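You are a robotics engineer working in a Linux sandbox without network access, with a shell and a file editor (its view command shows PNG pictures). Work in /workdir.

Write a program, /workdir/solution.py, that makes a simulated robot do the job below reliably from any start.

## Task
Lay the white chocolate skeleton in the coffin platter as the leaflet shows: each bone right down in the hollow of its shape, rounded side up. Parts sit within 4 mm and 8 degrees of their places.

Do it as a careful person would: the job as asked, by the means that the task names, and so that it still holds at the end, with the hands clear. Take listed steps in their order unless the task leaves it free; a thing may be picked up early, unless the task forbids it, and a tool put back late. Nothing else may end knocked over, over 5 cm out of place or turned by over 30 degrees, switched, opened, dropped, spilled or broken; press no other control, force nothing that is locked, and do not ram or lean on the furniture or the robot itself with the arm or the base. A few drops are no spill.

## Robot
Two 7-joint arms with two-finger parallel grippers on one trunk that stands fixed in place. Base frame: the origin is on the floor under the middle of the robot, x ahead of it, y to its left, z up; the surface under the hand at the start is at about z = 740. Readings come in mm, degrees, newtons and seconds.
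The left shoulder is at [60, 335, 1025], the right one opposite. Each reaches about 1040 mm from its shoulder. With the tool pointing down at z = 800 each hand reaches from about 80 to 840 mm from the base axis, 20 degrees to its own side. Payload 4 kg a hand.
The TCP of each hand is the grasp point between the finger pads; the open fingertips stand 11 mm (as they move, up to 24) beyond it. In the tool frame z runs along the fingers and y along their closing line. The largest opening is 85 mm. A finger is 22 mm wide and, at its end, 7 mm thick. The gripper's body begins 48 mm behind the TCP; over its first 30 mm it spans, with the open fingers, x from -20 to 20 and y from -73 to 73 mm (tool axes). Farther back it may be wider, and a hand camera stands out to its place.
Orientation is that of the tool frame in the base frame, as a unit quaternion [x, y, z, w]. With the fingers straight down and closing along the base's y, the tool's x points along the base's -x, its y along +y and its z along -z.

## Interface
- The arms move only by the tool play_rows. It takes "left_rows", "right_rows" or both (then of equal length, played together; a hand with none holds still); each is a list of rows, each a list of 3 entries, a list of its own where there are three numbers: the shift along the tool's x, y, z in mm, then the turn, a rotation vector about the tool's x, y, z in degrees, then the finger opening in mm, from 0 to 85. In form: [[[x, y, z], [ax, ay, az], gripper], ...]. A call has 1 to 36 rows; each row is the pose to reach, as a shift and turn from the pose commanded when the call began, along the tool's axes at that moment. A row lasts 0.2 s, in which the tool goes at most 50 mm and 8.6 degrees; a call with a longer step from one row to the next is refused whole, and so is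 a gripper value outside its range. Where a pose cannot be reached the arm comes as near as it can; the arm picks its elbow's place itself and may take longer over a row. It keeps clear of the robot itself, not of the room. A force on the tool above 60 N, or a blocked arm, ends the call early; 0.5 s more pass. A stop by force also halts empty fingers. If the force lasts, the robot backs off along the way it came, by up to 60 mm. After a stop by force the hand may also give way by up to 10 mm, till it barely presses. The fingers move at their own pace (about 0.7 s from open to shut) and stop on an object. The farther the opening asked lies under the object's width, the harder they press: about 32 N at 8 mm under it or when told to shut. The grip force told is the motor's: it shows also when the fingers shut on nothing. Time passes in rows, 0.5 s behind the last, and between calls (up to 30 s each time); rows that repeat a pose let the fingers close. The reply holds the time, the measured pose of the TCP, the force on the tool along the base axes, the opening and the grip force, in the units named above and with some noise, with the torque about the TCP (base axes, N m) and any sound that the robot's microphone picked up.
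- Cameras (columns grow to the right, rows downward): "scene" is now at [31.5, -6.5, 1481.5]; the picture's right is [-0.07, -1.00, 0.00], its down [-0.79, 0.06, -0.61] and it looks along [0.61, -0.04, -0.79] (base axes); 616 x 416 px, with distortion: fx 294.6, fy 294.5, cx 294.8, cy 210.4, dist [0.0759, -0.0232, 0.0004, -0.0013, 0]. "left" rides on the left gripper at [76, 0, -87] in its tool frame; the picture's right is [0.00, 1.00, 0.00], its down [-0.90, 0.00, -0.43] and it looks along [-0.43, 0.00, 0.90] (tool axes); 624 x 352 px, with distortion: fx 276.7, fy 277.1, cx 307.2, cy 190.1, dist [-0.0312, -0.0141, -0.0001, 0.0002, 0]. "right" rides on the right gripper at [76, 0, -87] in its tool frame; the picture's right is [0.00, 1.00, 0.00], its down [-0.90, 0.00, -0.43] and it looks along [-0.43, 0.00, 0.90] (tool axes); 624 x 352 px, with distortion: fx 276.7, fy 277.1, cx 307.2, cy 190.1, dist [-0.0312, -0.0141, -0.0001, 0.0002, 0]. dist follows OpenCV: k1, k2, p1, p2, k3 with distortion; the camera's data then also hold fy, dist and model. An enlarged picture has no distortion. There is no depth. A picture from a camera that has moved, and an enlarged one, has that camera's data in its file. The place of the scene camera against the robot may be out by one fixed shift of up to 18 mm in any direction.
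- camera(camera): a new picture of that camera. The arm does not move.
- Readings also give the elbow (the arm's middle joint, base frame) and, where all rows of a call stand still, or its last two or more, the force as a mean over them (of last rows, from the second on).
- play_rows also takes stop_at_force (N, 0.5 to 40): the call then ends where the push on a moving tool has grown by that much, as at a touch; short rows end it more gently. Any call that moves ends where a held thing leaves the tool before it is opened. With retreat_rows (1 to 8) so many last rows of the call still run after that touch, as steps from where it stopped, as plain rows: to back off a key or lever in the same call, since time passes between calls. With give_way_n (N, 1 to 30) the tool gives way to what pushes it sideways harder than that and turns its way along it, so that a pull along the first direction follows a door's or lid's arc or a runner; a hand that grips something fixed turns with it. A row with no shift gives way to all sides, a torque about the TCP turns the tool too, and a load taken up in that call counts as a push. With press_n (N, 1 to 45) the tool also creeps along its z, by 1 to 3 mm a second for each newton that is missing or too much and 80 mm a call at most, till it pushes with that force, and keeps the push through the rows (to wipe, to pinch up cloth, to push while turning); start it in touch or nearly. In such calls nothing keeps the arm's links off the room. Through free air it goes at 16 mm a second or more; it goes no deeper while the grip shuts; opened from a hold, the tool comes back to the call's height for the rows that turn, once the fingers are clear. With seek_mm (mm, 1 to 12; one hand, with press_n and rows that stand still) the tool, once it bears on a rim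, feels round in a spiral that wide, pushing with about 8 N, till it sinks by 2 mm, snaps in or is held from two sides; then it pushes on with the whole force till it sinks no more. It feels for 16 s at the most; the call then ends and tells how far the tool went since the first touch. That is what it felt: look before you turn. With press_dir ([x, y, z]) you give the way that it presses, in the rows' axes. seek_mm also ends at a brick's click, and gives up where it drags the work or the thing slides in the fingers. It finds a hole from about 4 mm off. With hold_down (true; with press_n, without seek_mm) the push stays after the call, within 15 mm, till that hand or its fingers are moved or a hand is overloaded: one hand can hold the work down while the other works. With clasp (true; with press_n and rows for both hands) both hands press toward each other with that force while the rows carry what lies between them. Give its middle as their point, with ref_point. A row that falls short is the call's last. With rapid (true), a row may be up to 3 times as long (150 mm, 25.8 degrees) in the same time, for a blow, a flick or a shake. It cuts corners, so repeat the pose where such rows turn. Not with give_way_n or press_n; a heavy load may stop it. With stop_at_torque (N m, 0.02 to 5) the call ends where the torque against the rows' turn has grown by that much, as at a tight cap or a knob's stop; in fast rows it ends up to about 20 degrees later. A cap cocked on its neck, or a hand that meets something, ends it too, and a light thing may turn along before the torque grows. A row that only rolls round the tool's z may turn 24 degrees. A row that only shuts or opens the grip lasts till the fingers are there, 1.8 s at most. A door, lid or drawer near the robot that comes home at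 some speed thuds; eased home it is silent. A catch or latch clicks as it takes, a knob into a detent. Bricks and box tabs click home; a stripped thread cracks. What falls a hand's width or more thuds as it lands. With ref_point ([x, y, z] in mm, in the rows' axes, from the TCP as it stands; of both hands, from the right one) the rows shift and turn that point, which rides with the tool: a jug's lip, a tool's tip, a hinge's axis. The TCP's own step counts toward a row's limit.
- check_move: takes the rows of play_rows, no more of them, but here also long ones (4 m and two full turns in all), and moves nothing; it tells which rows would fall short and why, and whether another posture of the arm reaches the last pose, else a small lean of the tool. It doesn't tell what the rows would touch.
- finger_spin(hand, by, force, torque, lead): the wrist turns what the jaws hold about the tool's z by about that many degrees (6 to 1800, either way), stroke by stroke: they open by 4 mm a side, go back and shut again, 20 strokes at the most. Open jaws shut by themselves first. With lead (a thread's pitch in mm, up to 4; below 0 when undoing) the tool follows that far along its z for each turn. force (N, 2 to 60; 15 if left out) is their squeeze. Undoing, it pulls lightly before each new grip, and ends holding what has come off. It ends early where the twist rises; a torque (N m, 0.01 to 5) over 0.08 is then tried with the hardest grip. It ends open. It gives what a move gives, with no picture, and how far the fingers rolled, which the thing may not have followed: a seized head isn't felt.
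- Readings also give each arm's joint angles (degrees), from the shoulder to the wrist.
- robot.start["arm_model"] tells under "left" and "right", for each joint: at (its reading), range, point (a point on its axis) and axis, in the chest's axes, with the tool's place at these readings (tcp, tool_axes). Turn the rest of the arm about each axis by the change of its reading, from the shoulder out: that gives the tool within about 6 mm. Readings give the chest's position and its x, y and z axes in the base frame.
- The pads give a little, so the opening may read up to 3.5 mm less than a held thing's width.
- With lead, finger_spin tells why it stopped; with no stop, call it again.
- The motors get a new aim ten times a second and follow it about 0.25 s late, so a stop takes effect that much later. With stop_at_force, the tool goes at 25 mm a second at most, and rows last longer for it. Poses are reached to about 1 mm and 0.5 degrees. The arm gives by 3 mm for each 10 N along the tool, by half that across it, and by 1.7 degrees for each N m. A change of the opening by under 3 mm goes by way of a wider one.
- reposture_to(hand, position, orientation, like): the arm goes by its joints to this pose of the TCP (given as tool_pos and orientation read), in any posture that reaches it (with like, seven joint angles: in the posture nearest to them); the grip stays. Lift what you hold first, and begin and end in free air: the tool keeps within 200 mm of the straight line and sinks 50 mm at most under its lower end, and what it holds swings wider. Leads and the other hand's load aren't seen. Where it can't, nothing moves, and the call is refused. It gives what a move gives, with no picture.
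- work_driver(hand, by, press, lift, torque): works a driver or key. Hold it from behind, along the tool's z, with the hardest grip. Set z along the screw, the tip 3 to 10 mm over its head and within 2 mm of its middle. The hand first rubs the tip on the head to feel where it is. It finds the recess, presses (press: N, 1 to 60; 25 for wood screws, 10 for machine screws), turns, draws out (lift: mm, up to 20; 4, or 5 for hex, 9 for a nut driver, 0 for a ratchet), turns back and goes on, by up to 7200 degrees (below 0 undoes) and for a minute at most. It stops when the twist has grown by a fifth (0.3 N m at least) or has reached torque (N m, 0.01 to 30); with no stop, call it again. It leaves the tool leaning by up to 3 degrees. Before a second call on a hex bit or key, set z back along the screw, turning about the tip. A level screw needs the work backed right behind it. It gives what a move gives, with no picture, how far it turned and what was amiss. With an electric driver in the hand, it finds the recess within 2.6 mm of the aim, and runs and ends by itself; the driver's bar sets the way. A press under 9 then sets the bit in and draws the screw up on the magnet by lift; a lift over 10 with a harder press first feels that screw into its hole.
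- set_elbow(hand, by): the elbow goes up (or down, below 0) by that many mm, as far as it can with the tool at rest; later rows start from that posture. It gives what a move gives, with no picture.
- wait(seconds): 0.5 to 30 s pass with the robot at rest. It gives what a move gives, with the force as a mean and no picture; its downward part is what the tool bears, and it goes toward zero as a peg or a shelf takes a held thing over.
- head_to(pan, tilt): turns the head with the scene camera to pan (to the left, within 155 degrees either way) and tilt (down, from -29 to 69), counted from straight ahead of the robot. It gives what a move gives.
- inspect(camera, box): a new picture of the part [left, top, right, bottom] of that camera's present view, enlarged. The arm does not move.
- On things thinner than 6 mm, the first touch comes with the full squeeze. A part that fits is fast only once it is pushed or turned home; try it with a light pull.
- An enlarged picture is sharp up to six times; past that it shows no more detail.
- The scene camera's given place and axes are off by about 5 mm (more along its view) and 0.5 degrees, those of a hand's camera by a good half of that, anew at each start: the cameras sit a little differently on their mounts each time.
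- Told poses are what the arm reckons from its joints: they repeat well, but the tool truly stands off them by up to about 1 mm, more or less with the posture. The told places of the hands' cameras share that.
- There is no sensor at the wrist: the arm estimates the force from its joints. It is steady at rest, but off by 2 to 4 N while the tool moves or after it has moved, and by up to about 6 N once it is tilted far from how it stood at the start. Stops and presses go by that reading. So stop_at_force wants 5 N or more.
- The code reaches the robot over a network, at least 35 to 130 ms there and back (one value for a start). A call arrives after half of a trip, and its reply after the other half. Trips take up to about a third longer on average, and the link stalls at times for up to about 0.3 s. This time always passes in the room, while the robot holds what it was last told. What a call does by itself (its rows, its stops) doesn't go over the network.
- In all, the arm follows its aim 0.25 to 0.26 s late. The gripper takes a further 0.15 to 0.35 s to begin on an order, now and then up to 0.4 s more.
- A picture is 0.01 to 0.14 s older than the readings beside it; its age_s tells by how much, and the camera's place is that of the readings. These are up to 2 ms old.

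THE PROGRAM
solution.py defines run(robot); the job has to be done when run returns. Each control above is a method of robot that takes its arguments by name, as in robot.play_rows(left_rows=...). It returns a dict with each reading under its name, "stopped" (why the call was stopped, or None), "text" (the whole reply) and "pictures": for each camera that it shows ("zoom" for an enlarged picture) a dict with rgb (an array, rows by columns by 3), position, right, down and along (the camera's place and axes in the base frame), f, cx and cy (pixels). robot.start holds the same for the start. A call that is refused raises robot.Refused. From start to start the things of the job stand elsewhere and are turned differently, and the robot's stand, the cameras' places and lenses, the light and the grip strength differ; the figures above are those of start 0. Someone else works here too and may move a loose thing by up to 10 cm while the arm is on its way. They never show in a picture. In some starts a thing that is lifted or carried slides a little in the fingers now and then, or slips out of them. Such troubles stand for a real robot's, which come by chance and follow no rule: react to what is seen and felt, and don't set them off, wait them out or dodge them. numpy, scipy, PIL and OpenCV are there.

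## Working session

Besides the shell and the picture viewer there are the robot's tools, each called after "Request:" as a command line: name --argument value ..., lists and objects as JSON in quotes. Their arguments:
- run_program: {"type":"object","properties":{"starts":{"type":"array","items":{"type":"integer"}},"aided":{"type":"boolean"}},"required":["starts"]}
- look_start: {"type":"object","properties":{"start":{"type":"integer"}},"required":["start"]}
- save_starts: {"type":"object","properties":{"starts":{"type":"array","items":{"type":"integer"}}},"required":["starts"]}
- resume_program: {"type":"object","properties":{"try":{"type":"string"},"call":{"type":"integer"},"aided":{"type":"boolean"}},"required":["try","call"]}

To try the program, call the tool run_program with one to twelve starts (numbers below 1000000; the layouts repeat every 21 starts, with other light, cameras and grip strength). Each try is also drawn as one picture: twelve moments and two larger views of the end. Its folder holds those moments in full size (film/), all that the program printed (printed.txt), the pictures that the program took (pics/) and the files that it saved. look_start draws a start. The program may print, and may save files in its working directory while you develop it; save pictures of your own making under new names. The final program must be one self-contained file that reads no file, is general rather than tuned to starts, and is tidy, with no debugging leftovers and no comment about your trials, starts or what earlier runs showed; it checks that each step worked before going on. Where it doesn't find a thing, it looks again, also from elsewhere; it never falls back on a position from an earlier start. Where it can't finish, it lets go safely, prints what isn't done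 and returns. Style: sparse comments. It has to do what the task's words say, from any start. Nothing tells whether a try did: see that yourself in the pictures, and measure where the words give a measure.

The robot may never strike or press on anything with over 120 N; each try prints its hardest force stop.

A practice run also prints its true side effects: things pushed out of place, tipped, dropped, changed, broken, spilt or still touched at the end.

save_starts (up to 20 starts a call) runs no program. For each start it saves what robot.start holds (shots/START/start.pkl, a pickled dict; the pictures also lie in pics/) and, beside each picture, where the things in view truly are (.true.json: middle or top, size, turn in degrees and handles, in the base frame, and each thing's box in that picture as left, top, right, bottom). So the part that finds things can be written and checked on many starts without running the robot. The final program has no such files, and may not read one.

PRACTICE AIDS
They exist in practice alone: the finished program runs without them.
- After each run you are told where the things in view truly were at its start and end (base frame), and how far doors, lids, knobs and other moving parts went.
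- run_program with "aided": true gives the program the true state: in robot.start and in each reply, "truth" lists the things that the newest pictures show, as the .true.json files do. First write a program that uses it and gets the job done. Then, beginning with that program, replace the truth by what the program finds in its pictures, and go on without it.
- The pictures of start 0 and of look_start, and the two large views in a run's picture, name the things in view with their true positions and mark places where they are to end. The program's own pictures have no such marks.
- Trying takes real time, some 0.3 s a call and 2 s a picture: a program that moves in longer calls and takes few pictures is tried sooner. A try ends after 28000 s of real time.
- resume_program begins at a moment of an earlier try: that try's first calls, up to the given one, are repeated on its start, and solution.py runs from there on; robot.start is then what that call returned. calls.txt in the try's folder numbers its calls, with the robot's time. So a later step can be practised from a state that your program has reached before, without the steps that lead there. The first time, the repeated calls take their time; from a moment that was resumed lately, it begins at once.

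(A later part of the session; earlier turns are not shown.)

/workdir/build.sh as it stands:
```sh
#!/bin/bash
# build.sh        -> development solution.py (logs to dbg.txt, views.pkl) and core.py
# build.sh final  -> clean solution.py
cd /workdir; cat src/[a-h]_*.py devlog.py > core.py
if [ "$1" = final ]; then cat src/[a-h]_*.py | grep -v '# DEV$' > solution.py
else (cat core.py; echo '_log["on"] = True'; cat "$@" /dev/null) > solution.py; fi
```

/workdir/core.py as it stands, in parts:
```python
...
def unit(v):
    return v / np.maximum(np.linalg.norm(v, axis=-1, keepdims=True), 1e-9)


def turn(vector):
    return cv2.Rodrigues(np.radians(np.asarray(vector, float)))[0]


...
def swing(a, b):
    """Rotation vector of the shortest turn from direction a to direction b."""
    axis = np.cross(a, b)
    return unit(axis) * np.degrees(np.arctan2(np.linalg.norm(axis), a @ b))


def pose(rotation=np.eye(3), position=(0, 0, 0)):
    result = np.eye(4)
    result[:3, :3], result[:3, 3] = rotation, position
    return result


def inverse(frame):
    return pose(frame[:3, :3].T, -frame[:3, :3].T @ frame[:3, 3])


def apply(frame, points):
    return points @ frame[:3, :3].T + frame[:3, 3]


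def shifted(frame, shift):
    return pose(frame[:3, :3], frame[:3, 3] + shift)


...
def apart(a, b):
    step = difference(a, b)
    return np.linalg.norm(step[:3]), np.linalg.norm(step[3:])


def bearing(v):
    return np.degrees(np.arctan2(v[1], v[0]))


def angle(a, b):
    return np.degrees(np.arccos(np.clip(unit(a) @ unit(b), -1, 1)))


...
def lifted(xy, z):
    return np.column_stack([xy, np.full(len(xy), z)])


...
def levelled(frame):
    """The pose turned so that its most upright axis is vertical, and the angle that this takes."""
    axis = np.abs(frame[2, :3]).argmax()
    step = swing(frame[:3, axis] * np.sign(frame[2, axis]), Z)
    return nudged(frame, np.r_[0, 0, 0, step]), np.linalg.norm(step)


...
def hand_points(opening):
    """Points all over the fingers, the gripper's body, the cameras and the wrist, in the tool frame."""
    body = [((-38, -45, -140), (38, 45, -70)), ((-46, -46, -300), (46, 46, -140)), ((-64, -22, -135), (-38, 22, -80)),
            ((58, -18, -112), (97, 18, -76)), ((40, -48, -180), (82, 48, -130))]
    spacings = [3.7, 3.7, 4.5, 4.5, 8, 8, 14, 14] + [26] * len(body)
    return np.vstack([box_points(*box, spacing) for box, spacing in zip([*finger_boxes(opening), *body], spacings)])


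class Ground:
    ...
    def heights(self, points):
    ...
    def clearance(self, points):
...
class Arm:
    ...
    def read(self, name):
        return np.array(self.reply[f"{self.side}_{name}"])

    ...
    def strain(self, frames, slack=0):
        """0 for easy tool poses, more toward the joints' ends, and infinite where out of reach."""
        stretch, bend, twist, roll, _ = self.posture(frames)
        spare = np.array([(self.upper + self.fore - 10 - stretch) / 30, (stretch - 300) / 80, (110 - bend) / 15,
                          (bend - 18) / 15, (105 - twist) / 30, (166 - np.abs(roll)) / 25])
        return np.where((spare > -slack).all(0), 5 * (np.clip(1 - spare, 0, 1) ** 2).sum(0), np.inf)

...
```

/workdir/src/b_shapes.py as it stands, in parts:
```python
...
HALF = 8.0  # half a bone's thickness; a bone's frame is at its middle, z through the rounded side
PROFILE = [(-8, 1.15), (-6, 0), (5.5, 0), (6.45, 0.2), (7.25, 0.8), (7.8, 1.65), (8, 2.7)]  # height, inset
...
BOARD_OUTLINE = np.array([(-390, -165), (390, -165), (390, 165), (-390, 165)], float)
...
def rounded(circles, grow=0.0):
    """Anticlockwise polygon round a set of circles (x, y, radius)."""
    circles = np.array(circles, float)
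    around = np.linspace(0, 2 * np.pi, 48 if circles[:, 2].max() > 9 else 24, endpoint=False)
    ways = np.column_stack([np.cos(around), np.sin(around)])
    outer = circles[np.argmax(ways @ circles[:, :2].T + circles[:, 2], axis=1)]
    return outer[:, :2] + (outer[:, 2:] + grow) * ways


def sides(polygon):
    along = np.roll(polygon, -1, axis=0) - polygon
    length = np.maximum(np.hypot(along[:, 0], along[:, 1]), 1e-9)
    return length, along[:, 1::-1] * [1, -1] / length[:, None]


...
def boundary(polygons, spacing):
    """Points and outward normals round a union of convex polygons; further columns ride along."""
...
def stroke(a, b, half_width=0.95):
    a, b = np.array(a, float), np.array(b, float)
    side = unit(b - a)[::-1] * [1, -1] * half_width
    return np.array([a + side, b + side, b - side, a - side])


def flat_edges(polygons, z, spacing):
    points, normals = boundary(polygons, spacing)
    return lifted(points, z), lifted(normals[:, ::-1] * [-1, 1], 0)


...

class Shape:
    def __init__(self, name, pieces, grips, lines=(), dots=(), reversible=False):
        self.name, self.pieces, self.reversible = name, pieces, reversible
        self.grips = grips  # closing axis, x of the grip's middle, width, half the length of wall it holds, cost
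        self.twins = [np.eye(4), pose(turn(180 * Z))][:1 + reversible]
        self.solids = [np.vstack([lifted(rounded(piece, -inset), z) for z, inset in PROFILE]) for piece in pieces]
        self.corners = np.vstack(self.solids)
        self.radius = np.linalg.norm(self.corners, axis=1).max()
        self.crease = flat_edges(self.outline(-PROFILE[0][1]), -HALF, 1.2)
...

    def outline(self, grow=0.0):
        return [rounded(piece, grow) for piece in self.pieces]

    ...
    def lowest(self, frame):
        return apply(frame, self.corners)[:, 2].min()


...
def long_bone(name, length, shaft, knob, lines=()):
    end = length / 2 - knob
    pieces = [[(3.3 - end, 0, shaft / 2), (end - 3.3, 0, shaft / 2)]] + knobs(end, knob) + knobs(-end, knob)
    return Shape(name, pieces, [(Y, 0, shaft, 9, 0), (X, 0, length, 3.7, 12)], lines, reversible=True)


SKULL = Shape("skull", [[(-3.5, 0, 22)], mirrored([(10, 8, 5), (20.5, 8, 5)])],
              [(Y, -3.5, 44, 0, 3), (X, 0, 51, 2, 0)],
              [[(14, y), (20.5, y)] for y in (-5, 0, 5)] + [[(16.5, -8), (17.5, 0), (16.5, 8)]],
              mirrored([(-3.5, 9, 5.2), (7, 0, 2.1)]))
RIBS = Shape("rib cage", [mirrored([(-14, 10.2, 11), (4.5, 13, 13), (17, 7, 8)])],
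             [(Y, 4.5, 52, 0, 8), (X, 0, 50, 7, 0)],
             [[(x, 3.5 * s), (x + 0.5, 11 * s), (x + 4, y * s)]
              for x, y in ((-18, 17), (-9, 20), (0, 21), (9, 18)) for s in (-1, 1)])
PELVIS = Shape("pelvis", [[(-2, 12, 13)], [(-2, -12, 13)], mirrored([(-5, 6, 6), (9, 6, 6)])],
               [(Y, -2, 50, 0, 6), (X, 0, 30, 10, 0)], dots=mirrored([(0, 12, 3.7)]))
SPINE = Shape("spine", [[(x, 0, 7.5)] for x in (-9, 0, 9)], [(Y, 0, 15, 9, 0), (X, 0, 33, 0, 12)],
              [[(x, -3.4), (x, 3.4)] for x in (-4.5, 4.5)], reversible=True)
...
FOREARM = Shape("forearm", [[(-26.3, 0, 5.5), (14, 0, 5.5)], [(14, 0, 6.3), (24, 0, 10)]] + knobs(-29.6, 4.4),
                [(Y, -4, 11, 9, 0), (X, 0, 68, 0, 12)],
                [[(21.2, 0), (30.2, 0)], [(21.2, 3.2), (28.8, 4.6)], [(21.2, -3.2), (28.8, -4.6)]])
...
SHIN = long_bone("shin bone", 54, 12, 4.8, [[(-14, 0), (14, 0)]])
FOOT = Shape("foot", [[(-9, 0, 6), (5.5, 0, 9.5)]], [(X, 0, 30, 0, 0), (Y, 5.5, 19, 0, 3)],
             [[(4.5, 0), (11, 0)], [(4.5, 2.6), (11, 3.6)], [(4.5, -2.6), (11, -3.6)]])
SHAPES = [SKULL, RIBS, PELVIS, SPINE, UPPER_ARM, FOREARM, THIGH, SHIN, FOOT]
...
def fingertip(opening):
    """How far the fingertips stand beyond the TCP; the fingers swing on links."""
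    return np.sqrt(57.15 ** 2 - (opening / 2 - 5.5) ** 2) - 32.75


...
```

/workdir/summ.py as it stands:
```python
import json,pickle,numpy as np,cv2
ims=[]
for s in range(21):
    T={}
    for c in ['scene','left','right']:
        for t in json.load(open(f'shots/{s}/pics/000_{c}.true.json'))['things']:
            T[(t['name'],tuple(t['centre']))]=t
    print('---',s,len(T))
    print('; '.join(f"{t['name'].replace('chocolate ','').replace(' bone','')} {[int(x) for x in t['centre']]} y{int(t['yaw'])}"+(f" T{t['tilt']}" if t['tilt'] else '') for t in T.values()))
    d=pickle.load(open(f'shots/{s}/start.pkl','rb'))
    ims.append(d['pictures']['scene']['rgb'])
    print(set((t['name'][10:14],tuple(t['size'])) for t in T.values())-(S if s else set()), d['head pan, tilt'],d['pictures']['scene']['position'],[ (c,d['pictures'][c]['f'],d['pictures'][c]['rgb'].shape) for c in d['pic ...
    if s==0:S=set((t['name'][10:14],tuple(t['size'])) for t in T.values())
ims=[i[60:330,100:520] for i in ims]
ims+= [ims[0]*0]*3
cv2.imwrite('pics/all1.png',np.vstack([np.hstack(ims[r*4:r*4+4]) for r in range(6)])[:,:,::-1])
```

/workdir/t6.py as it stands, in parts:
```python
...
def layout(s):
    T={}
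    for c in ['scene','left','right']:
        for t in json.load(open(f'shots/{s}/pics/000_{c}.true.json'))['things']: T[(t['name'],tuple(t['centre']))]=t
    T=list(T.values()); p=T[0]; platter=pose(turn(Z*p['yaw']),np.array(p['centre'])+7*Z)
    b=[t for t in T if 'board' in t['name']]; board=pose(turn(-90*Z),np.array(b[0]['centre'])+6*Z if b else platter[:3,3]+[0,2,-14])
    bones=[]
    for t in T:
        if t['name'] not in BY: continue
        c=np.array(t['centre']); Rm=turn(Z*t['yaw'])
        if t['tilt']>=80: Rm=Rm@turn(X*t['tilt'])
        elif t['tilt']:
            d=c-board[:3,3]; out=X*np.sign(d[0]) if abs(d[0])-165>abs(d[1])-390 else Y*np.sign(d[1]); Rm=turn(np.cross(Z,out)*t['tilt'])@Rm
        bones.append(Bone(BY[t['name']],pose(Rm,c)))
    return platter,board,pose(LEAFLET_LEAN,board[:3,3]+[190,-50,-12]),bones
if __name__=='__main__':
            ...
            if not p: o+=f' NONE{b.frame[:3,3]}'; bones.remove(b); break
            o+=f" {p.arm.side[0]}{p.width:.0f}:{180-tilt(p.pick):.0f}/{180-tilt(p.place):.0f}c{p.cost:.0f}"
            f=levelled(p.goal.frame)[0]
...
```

View /workdir/pics/survey.png

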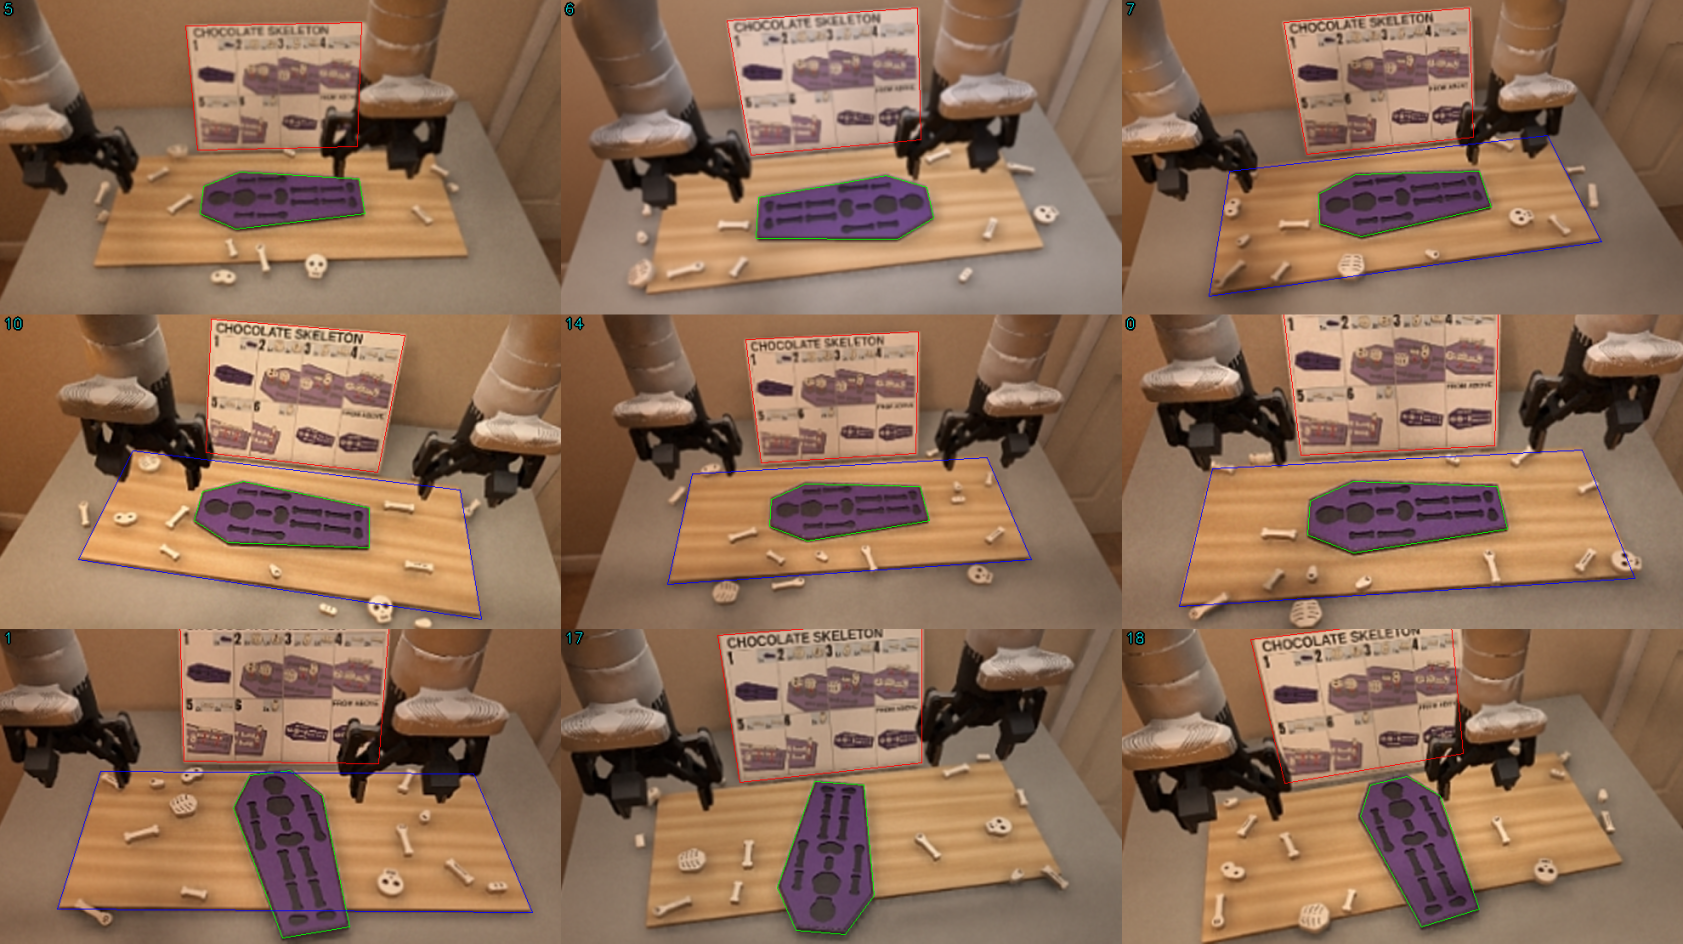

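```bash
cd /workdir && cp -r src src_v1 && python3 - <<'E'
import re
p='src/b_shapes.py'; s=open(p).read()
a=s.index('class Shape:'); b=s.index('    def outline(self')
s=s[:a]+'''class Grip:
    """Two opposite faces to hold a bone by. Only a firm grip is good enough for setting it into its hollow."""

    def __init__(self, shape, closing, faces, cost, firm):
        self.closing, self.faces, self.cost, self.firm = closing, faces, cost, firm
        span = faces[0].mean(0) - faces[1].mean(0)
        self.middle, self.width, self.skew = faces[1].mean(0) + span / 2, round(span @ closing, 1), angle(span, closing)
        self.bulges = shape.skin[np.abs((shape.skin - self.middle) @ closing) > self.width / 2 + 0.7]


class Shape:
    def __init__(self, name, pieces, grips, lines=(), dots=(), reversible=False):
        self.name, self.pieces, self.reversible = name, pieces, reversible
        self.twins = [np.eye(4), pose(turn(180 * Z))][:1 + reversible]
        self.solids = [np.vstack([lifted(rounded(piece, -inset), z) for z, inset in PROFILE]) for piece in pieces]
        self.corners = np.vstack(self.solids)
        self.radius = np.linalg.norm(self.corners, axis=1).max()
        self.crease = flat_edges(self.outline(-PROFILE[0][1]), -HALF, 1.2)
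        marks = [stroke(a, b) for line in lines for a, b in zip(line, line[1:])] + [rounded([dot]) for dot in dots]
        self.marks = flat_edges(marks, HALF + 0.3, 1.6) if marks else None
        wall = boundary(self.outline(), 3.0)[0]
        self.skin = np.vstack([lifted(wall, z) for z in (-6, 0, 6.5)])
        ends = wall[:, 0].min() + 5, wall[:, 0].max() - 5
        spare = [self.wall_grip(heading, 0, 15, 99, False) for heading in range(15, 180, 15) if heading != 90]
        spare += [self.wall_grip(90, x, 12, 6, False) for x in ends if len(pieces) > 3]
        spare += [self.flat_grip(0.8 * x, 6, False) for x in ends]
        self.grips = [self.wall_grip(*grip) for grip in grips] + [self.flat_grip(0, 0, True)]
        self.grips += [grip for grip in spare if grip.skew < 22]

    def wall_grip(self, heading, at, cost, within=9.5, firm=True):
        closing = turn(heading * Z)[:, 0]
        wall = lifted(boundary(self.outline(), 0.6)[0], 0)
        wall = wall[np.abs(wall @ np.cross(closing, Z) - at) < within]
        lines = [wall[out > out.max() - 0.08] for out in (wall @ closing, -wall @ closing)]
        faces = [np.vstack([line + z * Z for z in np.arange(-5.5, 5.6, 0.5)]) for line in lines]
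        return Grip(self, closing, faces, cost, firm)

    def flat_grip(self, at, cost, firm):
        patch = np.array(list(itertools.product(at + np.arange(-4, 5), np.arange(-5.5, 5.6, 0.5))))
        return Grip(self, Z, [lifted(patch, HALF), lifted(patch, -HALF)], cost, firm)

'''+s[b:]
s=s.replace("[(Y, 0, shaft, 9, 0), (X, 0, length, 3.7, 12)]","[(90, 0, 0), (0, 0, 12)]")
s=s.replace("[(Y, -3.5, 44, 0, 3), (X, 0, 51, 2, 0)]","[(90, -3.5, 3), (0, 0, 0)]")
s=s.replace("[(Y, 4.5, 52, 0, 8), (X, 0, 50, 7, 0)]","[(90, 4.5, 8), (0, 0, 0)]")
s=s.replace("[(Y, -2, 50, 0, 6), (X, 0, 30, 10, 0)]","[(90, -2, 6), (0, 0, 0)]")
s=s.replace("[(Y, 0, 15, 9, 0), (X, 0, 33, 0, 12)]","[(90, 0, 0), (0, 0, 12)]")
s=s.replace("[(Y, -4, 11, 9, 0), (X, 0, 68, 0, 12)]","[(90, -6, 0), (0, 0, 12)]")
s=s.replace("[(X, 0, 30, 0, 0), (Y, 5.5, 19, 0, 3)]","[(0, 0, 0), (90, 5.5, 3)]")
s=s.replace('SKULL = Shape(','# Each has its convex pieces, its firm grips (heading, place, cost) and the dark marks on its rounded side.\nSKULL = Shape(')
open(p,'w').write(s)
E
cat > src/g_plan.py <<'E'
# ---------------------------------------------------------------- choosing a grasp

PITCHES = np.arange(-60, 61, 5)
ROLLS = np.array([0, -0.5, 0.5, -1, 1])  # as parts of the most that is allowed
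RELEASE_GAP, FINGER_MARGIN = 2.0, 1.2


class Bone:
    def __init__(self, shape, frame):
        self.shape, self.frame = shape, frame
        self.hollow = None
        self.failed = []  # tool poses from which it could not be taken


class Goal:
    """A pose to let a bone go at: in a hollow, or on the table for a new grasp."""

    def __init__(self, frame, hollow=None, cost=0.0):
        self.frame, self.hollow, self.cost = frame, hollow, cost


class Plan:
    def __init__(self, arm, goal, grip, gap, hold, pick, place, cost):
        self.arm, self.goal, self.grip, self.gap, self.cost = arm, goal, grip, gap, cost
        self.hold = hold  # the bone in the tool frame
        self.pick, self.place = pick, place  # tool poses


def way_up(tool):
    """The steepest direction that runs along the finger pads."""
    return unit(Z - tool[2, 1] * tool[:3, 1])


def room(ground, tool, grip, gap, rises=(0,)):
    hand = apply(tool, np.vstack([hand_points(grip.width + 2 * gap), hand_points(grip.width)[:120]]))
    return min(ground.clearance(hand + rise * way_up(tool)) for rise in rises) - FINGER_MARGIN


def easiest(arms, grip, tools, frame, limit):
    """For each arm and grasp, the cost and the bone's pose at the best of the small sideways leans up to a limit."""
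    pivot, hinge = apply(frame, grip.middle), unit(np.cross(frame[:3, :3] @ grip.closing, Z))
    frames = np.array([pose(lean, pivot - lean @ pivot) @ frame for lean in (turn(hinge * r * limit) for r in ROLLS)])
    poses = frames[:, None] @ tools
    lean = np.degrees(np.arccos(np.clip(-poses[..., 2, 2], -1, 1)))
    costs = np.where(lean < 58, 0.1 * lean + 0.004 * lean ** 2, np.inf) + 1.4 * limit * np.abs(ROLLS)[:, None]
    costs = np.array([costs + arm.strain(poses) for arm in arms])
    return costs.min(1), frames[costs.argmin(1)]


def landing_lean(shape, grip):
    return min(7, np.degrees(1.2 / (shape.corners @ grip.closing).max()))


def reachable_grasps(arms, bone, goals, rough):
    """Ways to hold the bone with which an arm reaches both it and a goal, the easiest first."""
    found = []
    for grip, sign in itertools.product(bone.shape.grips, (1, -1)):
        closing, up = sign * grip.closing, bone.frame[2, :3]
        if abs(up @ closing) > 0.7 or not (grip.firm or rough):
            continue
        fingers = [turn(closing * pitch) @ unit(closing * (up @ closing) - up) for pitch in PITCHES]
        tools = np.array([pose(np.column_stack([np.cross(closing, z), closing, z]), grip.middle - fingertip(grip.width) * z)
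                          for z in fingers])
        pick_costs, sources = easiest(arms, grip, tools, bone.frame, min(10, np.degrees(5 / grip.width)) * (1 + rough))
        for goal in goals:
            if abs(goal.frame[2, :3] @ closing) < 0.1 and np.isfinite(pick_costs).any():
                goal_costs, ends = easiest(arms, grip, tools, goal.frame, landing_lean(bone.shape, grip))
                totals = grip.cost + 0.5 * grip.skew + goal.cost + pick_costs + goal_costs
                found += [(totals[a, p], arms[a], goal, grip, tools[p], sources[a, p], ends[a, p])
                          for a, p in np.argwhere(np.isfinite(totals))]
    return sorted(found, key=lambda grasp: grasp[0])


def deepest(ground, tool, grip, aside, gap, depth):
    """How far past the bone's middle the fingertips can go, up to the given depth; None if hardly at all."""
    for _ in range(3):
        spare = room(ground, tool @ pose(position=(aside, 0, depth)), grip, gap)
        if spare >= 0:
            return depth if room(ground, tool @ pose(position=(aside, 0, depth)), grip, gap, (7, 22)) >= 0 else None
        depth -= (spare - 0.05) / tool[2, 2]
        if depth < -5:
            break
    return None


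def purchase(grip, hold):
    """Over how many mm of the bone's height the pads hold it; 0 if they would meet another part of it."""
    def under_pads(points, margin):
        q = apply(hold, points)
        return (np.abs(q[:, 0]) < 11 + margin) & (q[:, 2] < fingertip(grip.width) + max(margin, 0))

    return 0 if under_pads(grip.bulges, 1).any() else 11.5 * min(under_pads(face, -1).mean() for face in grip.faces)


def plan_move(arms, ground, bone, goals, rough=False):
    """The best plan that takes the bone to one of the goals with the hand clear of all else, or None."""
    best, entries = None, {}
    for cost, arm, goal, grip, tool, source, end in reachable_grasps(arms, bone, goals, rough):
        if best and cost + 1 > best.cost:
            break
        cost += 12 * sum(apart(source @ tool, failed)[1] < 30 for failed in bone.failed)
        for aside, gap in itertools.product((0, -3, 3, -6, 6, -8, 8)[:5 + 2 * rough], (6, 3, 1.8)[:2 + rough]):
            total = cost + 0.7 * abs(aside) + 18 / gap - 3
            if best and total > best.cost:
                continue
            key = (source @ tool).tobytes(), aside, gap
            if key not in entries:
                depth = deepest(ground, source @ tool, grip, aside, gap, 5.0)
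                entries[key] = depth, 0 if depth is None else purchase(grip, inverse(tool @ pose(position=(aside, 0, depth))))
            depth, held = entries[key]
            if held < 3.2 or best and total + 2 * max(0, 7 - held) > best.cost - 0.3:
                continue
            depth = deepest(ground, end @ tool, grip, aside, RELEASE_GAP, depth)
            if depth is None:
                continue
            grasp = tool @ pose(position=(aside, 0, depth))
            held = purchase(grip, inverse(grasp))
            total += 2 * max(0, 7 - held)
            if held >= 3.2 and (not best or total < best.cost):
                best = Plan(arm, goal, grip, gap, inverse(grasp), source @ grasp, end @ grasp, total)
    return best


def plan_release(plan, ground, shape, goals):
    """Changes a plan to the best of the goals that can be reached with the bone held as it is, if there is one."""
    options = []
    for goal in goals:
        costs, ends = easiest([plan.arm], plan.grip, inverse(plan.hold)[None], goal.frame, landing_lean(shape, plan.grip))
        place = ends[0, 0] @ inverse(plan.hold)
        if np.isfinite(costs[0, 0]) and room(ground, place, plan.grip, RELEASE_GAP - 0.5) > -FINGER_MARGIN:
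            options.append((costs[0, 0] + goal.cost + 0.05 * apart(place, plan.arm.tool)[1], goal, place))
    if options:
        _, plan.goal, plan.place = min(options, key=lambda option: option[0])
    return bool(options)


def seats(platter, hollows):
    return [Goal(shifted(platter @ hollow.seat @ twin, 0.7 * Z), hollow)
            for hollow in hollows for twin in hollow.shape.twins]


def free_spots(arms, ground, board):
    """Level, empty places on or just beside the board that suit the arms, the best first."""
    half = BOARD_OUTLINE.max(0) + 105
    spots = apply(board, lifted(np.array(list(itertools.product(*(np.arange(-h, h + 1, 30) for h in half)))), 0))
    disc = lifted(np.array([p for p in itertools.product(range(-96, 97, 8), repeat=2) if np.hypot(*p) <= 96]), 0)
    rated = []
    for spot in spots:
        awkward = max(abs(np.linalg.norm((spot - arm.shoulder)[:2]) - 520) for arm in arms)
        if awkward < 200:
            level = ground.heights(spot[None])[0]
            free = np.linalg.norm(disc[ground.heights(spot + disc) != level], axis=1).min(initial=96)
            if free >= 48:
                rated.append((0.25 * awkward - free, np.r_[spot[:2], level]))
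    chosen = []
    for _, spot in sorted(rated, key=lambda pair: pair[0]):
        if all(np.linalg.norm(spot - other) > 80 for other in chosen):
            chosen.append(spot)
    return chosen[:3]


def resting_turns(bone):
    """Attitudes to set a bone down in, with their costs: first nearer to upright, then as it lies."""
    up = bone.frame[2, :3]
    face = levelled(bone.frame)[0][2, :3].round()
    if face[2] < 0:
        ups = [-X] if bone.shape is SKULL else [X] if bone.shape in (RIBS, PELVIS) else [Y, -Y]
    else:
        ups = [Z]
    better = []
    for new_up in ups:
        axis = np.cross(new_up, up)
        hinge = np.where(np.abs(axis) == np.abs(axis).max(), np.sign(axis), 0)
        for short in (0, 10, 20) if angle(new_up, up) > 20 and not new_up[0] else (0,):
            better.append((turn(swing(turn(short * hinge) @ new_up, Z)), 0.6 * short))
    return [better] if face[2] > 0 else [better, [(levelled(bone.frame)[0][:3, :3], 0)]]


def rests(shape, attitudes, spot):
    frames = [(pose(turn(yaw * Z) @ attitude), cost) for attitude, cost in attitudes for yaw in range(0, 360, 30)]
    return [Goal(shifted(frame, spot + (1 - shape.lowest(frame)) * Z), cost=cost) for frame, cost in frames]


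def plan_next(arms, ground, board, platter, bone, hollows):
    """Straight into a hollow if that can be done well; else to a free spot, turned toward upright."""
    direct = plan_move(arms, ground, bone, seats(platter, hollows)) if bone.frame[2, 2] > 0.7 else None
    if direct and direct.cost < 40:
        return direct
    spots = free_spots(arms, ground, board)
    for attitudes, spot, rough in itertools.product(resting_turns(bone), spots, (False, True)):
        goals = rests(bone.shape, attitudes, spot)
        for _ in range(6):
            plan = plan_move(arms, ground, bone, goals, rough)
            if not plan:
                break
            flat = pose(levelled(plan.goal.frame)[0][:3, :3])
            if flat[2, 2] < 0.7 or not hollows:
                return plan
            then = plan_move(arms, ground, Bone(bone.shape, shifted(flat, spot + HALF * Z)), seats(platter, hollows))
            if then:
                return direct if direct and direct.cost < then.cost + 15 else plan
            goals = [goal for goal in goals if apart(goal.frame, plan.goal.frame)[1] > 25]
    return direct


E
sed -i 's/board\[:3,3\]+\[190,-50,-12\]/board[:3,3]+[197,0,-12]/; s/{p.width:.0f}/{p.grip.width:.0f}{"" if p.grip.firm else "R"}/' t6.py
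sed -i "s/{\"\" if p.grip.firm else \"R\"}/{'' if p.grip.firm else 'R'}/" t6.py
./build.sh && python3 -c "
from dev import *
for s in SHAPES: print(s.name,[(round(bearing(g.closing)) if not g.closing[2] else 'Z',g.middle[:2].round(1).tolist(),g.width,round(g.skew)) for g in s.grips])
" | sed 's/np.float64//g' | cut -c1-520
(timeout 500 python3 t6.py 0 1 2 3 4 5 6 7 8 9 10 > o1.txt 2>&1 &  timeout 500 python3 t6.py 11 12 13 14 15 16 17 18 19 20 > o2.txt 2>&1; wait); cat o1.txt o2.txt
```

```text
skull [(90, [-3.5, 0.0], (43.9), 0), (0, [0.0, 2.0], (50.9), 5), ('Z', [0.0, 0.0], (16.0), 0), (15, [0.3, 1.9], (52.1), 2), (30, [1.2, -0.3], (51.7), 5), (45, [2.4, -2.0], (49.5), 13), (60, [4.3, -3.4], (45.8), 20), (75, [-3.5, 0.0], (43.9), 1), (105, [-3.5, 0.0], (43.9), 1), (120, [4.2, 3.4], (45.8), 20), (135, [2.3, 1.9], (49.5), 13), (150, [1.2, 0.4], (51.7), 6), (165, [0.3, -1.9], (52.2), 2), ('Z', [-16.3, 0.0], (16.0), 0), ('Z', [16.4, 0.0], (16.0), 0)]
rib cage [(90, [4.4, -0.0], (51.9), 0), (0, [0.0, 0.2], (49.9), 0), ('Z', [0.0, 0.0], (16.0), 0), (15, [0.1, -1.9], (53.3), 9), (30, [0.2, -2.4], (54.4), 1), (45, [-3.8, 1.9], (53.4), 3), (60, [-4.1, 2.2], (53.3), 5), (75, [-2.7, 1.9], (51.1), 9), (105, [-2.7, -1.9], (51.1), 10), (120, [-4.3, -2.3], (53.2), 4), (135, [-3.9, -2.0], (53.4), 3), (150, [0.2, 2.4], (54.4), 1), (165, [0.0, 1.9], (53.3), 9), ('Z', [-16.0, 0.0], (16.0), 0), ('Z', [16.0, 0.0], (16.0), 0)]
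pelvis [(90, [-2.0, 0.0], (49.9), 0), (0, [0.1, 1.8], (29.7), 7), ('Z', [0.0, 0.0], (16.0), 0), (45, [-2.0, 0.0], (42.9), 22), (60, [-2.0, 0.0], (46.7), 14), (75, [-2.0, 0.0], (49.1), 7), (105, [-2.0, 0.0], (49.1), 7), (120, [-2.0, 0.0], (46.7), 14), (135, [-2.0, 0.0], (42.9), 22), ('Z', [-8.0, 0.0], (16.0), 0), ('Z', [8.0, 0.0], (16.0), 0)]
spine [(90, [-0.0, 0.0], (14.9), 0), (0, [0.0, -0.0], (32.8), 0), ('Z', [0.0, 0.0], (16.0), 0), (15, [0.0, -0.0], (32.3), 8), (30, [0.0, -0.0], (30.5), 16), (150, [-0.0, -0.0], (30.5), 16), (165, [0.0, -0.0], (32.3), 8), ('Z', [-9.0, 0.0], (16.0), 0), ('Z', [9.0, 0.0], (16.0), 0)]
upper arm bone [(90, [-0.2, -0.0], (10.9), 29), (0, [0.0, -0.0], (43.8), 0), ('Z', [0.0, 0.0], (16.0), 0), (15, [0.0, -0.0], (44.6), 2), (30, [0.0, 0.0], (42.9), 14), (150, [0.0, 0.0], (42.9), 14), (165, [0.0, -0.0], (44.6), 2), (90, [-17.4, 0.0], (16.4), 0), (90, [17.4, 0.0], (16.4), 0), ('Z', [-13.4, 0.0], (16.0), 0), ('Z', [13.4, 0.0], (16.0), 0)]
forearm [(90, [-6.1, 0.0], (10.8), 6), (0, [0.0, 0.0], (67.9), 0), ('Z', [0.0, 0.0], (16.0), 0), (15, [-0.1, -0.9], (67.0), 9), (30, [-0.5, -0.2], (62.5), 21), (150, [-0.5, 0.2], (62.5), 21), (165, [-0.1, 0.9], (67.0), 9), (90, [-29.6, 0.0], (15.7), 0), (90, [24.1, 0.0], (19.9), 0), ('Z', [-23.2, 0.0], (16.0), 0), ('Z', [23.1, 0.0], (16.0), 0)]
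thigh bone [(90, [0.1, 0.0], (11.8), 0), (0, [0.0, -0.0], (63.8), 0), ('Z', [0.0, 0.0], (16.0), 0), (15, [0.0, -0.0], (64.4), 4), (30, [0.0, -0.0], (61.3), 17), (150, [0.0, 0.0], (61.3), 17), (165, [0.0, -0.0], (64.4), 4), (90, [-26.4, 0.0], (20.1), 0), (90, [26.4, 0.0], (20.1), 0), ('Z', [-21.4, 0.0], (16.0), 0), ('Z', [21.4, 0.0], (16.0), 0)]
shin bone [(90, [0.1, 0.0], (11.8), 17), (0, [0.0, 0.0], (53.8), 0), ('Z', [0.0, 0.0], (16.0), 0), (15, [0.0, 0.0], (54.3), 4), (30, [0.0, 0.0], (51.8), 16), (150, [0.0, 0.0], (51.8), 16), (165, [0.0, 0.0], (54.3), 4), (90, [-22.2, 0.0], (17.2), 0), (90, [22.2, 0.0], (17.2), 0), ('Z', [-17.4, 0.0], (16.0), 0), ('Z', [17.4, 0.0], (16.0), 0)]
foot [(0, [-0.0, -0.0], (29.9), 0), (90, [5.4, 0.0], (18.9), 0), ('Z', [0.0, 0.0], (16.0), 0), (15, [-0.1, 0.4], (29.4), 8), (30, [-0.2, 0.9], (28.0), 15), (45, [-0.5, 1.2], (25.7), 22), (135, [-0.5, -1.2], (25.7), 22), (150, [-0.2, -0.9], (28.0), 15), (165, [-0.1, -0.4], (29.4), 8), ('Z', [-7.8, 0.0], (16.0), 0), ('Z', [7.9, 0.0], (16.0), 0)]
0 1 s pelvT29 l50:10/39c21 r50:0/0c6
1 0 s 
2 1 s shin l12:40/40c34 r12:0/0c8 | shin r54:0/0c14 r12:0/0c8
3 1 s skul r44:30/30c25 | uppe r44:25/25c29 | shin l12:20/20c23
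4 1 s foreT22 r11:11/32c21 l11:0/0c3 | foot l19:0/0c3 r30:0/0c0
5 2 s rib T22 l52:31/40c32 l50:0/0c3 | spin r15:25/25c28 | uppe r44:20/20c27 | foreT180 l68:35/55c40 l68:45/45c40 l11:10/11c18 | thig r64:25/25c25 r12:0/0c0 | footT39 l30:35/32c36 | footT90 r30:35/35c39 r30:0/0c0
6 3 s pelv NONE[843. 204. 748.] | shinT180 l54:35/45c40 l54:35/45c39 l12:0/0c8 | foot r19:20/20c12 l30:0/0c0
7 1 s foreT90 r68:40/40c43 l11:0/0c3 | shin l12:21/20c32
8 0 s shinT90 l54:40/40c39 r12:0/0c8
9 2 s uppe r45R:0/0c18 l44:10/10c16 | foreT15 r11:11/8c24 | shin l12:25/25c29 | shin r54:0/0c16 r12:0/0c8 | foot l30:30/30c23
10 1 s uppe r11:15/15c26 | footT180 r30:35/55c28 r30:40/40c27 r30:0/0c0
11 1 s uppeT180 r44:35/45c40 r44:35/45c39 r44:0/0c12
12 1 s uppe r44:11/10c22 | foreT90 l68:45/45c40 l11:0/0c3 | fore l11:14/10c24
13 4 s rib  r50:25/25c12 r50:5/5c1 | spinT90 r16R:0/0c10 r33:30/50c41 r15:0/0c0 | uppeT180 r44:35/45c41 r44:35/45c39 r44:0/0c12 | uppeT30 r43R:27/53c49 r44:10/10c18 | shin l12:5/5c16 r12:0/0c8 | foot r19:15/15c8 r30:0/0c0
14 1 s thig r20R:18/15c33 r12:0/0c0 | shinT90 l54:30/40c53 r12:0/0c8
15 2 s rib  l52:21/20c32 | skul l44:35/35c29 | uppe r44:30/30c34 | foreT90 l68:45/45c40 l11:0/0c3 | foot l29R:0/0c23 r30:0/0c0 | foot r19:0/0c5 r30:0/0c0
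16 1 s uppe r11:10/10c30
17 1 s spinT90 r33:25/45c49 r15:0/0c0 | shin l54:20/20c26 r12:0/0c8 | shinT23 r12:15/23c25 | footT90 l30:35/45c28 r30:5/5c2
18 1 s uppeT31 r11:28/17c39 | thigT15 r12:20/31c37 | shin r54:0/0c16 l12:0/0c8 | footT180 r30:35/55c28 r30:35/45c27 l30:0/0c0
19 4 s uppeT90 r16:20/20c20 l44:35/45c39 l44:0/0c13 | footT90 r30:40/50c32 r30:0/0c0 | foot r19:0/0c3 r30:0/0c0
20 2 s fore l20R:0/0c14 r11:5/5c6 | foot l19:0/0c10 r30:0/0c0
```

```bash
cd /workdir && python3 - <<'E'
p='src/b_shapes.py'; s=open(p).read()
old=s[s.index('    around = np.linspace(0, 2 * np.pi, 48'):s.index('def sides(')]
new='''    step = np.pi / (24 if circles[:, 2].max() > 9 else 12)
    around = np.arange(step / 2, 2 * np.pi, step)
    ways = np.column_stack([np.cos(around), np.sin(around)])
    outer = circles[np.argmax(ways @ circles[:, :2].T + circles[:, 2], axis=1)]
    return outer[:, :2] + (outer[:, 2:] + grow) * ways / np.cos(step / 2)


'''
s=s.replace(old,new); open(p,'w').write(s)
E
./build.sh && python3 -c "
from dev import *
for s in SHAPES: print(s.name,[(round(bearing(g.closing)) if not g.closing[2] else 'Z',g.middle[:2].round(1).tolist(),float(g.width),round(g.skew)) for g in s.grips[:2]])
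"
(timeout 500 python3 t6.py 0 1 2 3 4 5 6 7 8 9 10 > o1.txt 2>&1 &  timeout 500 python3 t6.py 11 12 13 14 15 16 17 18 19 20 > o2.txt 2>&1; wait); cat o1.txt o2.txt | grep -c . ; grep -h NONE o1.txt o2.txt; python3 summ.py | grep -A1 -e '--- 6' | tail -1; cat shots/6/pics/000_left.true.json | head -c 900
```

```text
skull [(90, [-3.6, -0.0], 44.0, 0), (0, [0.0, 0.0], 51.0, 1)]
rib cage [(90, [4.4, -0.0], 52.0, 0), (0, [-0.0, -0.0], 50.0, 0)]
pelvis [(90, [-2.0, 0.0], 50.0, 0), (0, [0.2, 0.1], 29.7, 0)]
spine [(90, [0.0, 0.0], 15.0, 0), (0, [-0.0, -0.0], 33.0, 0)]
upper arm bone [(90, [0.0, 0.0], 11.0, 1), (0, [0.0, -0.0], 43.9, 0)]
forearm [(90, [-6.0, 0.0], 11.0, 0), (0, [0.0, -0.1], 68.0, 0)]
thigh bone [(90, [0.0, 0.0], 12.0, 0), (0, [-0.0, -0.0], 64.0, 0)]
shin bone [(90, [-0.0, 0.0], 12.0, 0), (0, [-0.0, -0.0], 54.0, 0)]
foot [(0, [-0.0, 0.0], 30.0, 0), (90, [5.4, 0.0], 19.0, 0)]
21
6 3 s pelv NONE[843. 204. 748.] | shinT180 l54:35/45c40 l54:35/45c39 l12:0/0c0 | foot r19:20/20c12 l30:0/0c0
coffin platter [626, -41, 759] y89; skull [564, -465, 748] y-75; rib cage [524, 359, 756] y-160 T22; spine [442, -255, 748] y133; pelvis [843, 204, 748] y92; upper arm [511, 175, 760] y-32; upper arm [798, -378, 760] y-166; forearm [697, -454, 755] y80 T13; forearm [517, 274, 760] y-79; thigh [758, -274, 760] y-69; thigh [614, 190, 760] y-99; shin [704, 380, 748] y-176 T180; shin [535, -331, 760] y-34; foot [616, 377, 748] y-154; foot [848, -300, 748] y45; bone board [650, -42, 746] y-90
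{"time_s": 0.0, "things": [{"name": "coffin platter", "centre": [626.0, -41.0, 759.0], "size": [366.0, 176.0, 14.0], "yaw": 89.0, "tilt": 0, "foot_top_z": [752.0, 766.0], "box": [78, 188, 301, 280]}, {"name": "chocolate skull", "centre": [564.0, -465.0, 748.0], "size": [51.0, 44.0, 16.0], "yaw": -75.0, "tilt": 0, "foot_top_z": [740.0, 756.0], "box": [-44, 187, -19, 212]}, {"name": "chocolate rib cage", "centre": [524.0, 359.0, 756.0], "size": [50.0, 52.0, 16.0], "yaw": -160.0, "tilt": 22, "foot_top_z": [737.0, 776.0], "box": [425, 163, 458, 199]}, {"name": "chocolate spine", "centre": [442.0, -255.0, 748.0], "size": [33.0, 15.0, 16.0], "yaw": 133.0, "tilt": 0, "foot_top_z": [740.0, 756.0], "box": [27, 119, 48, 140]}, {"name": "chocolate pelvis", "centre": [843.0, 204.0, 748.0], "size": [30.0, 50.0, 16.0], "yaw": 92.0, "tilt": 0, "foot_top_z": [740.0, 756.0], "box": [324, 313, 340, 333]},
```

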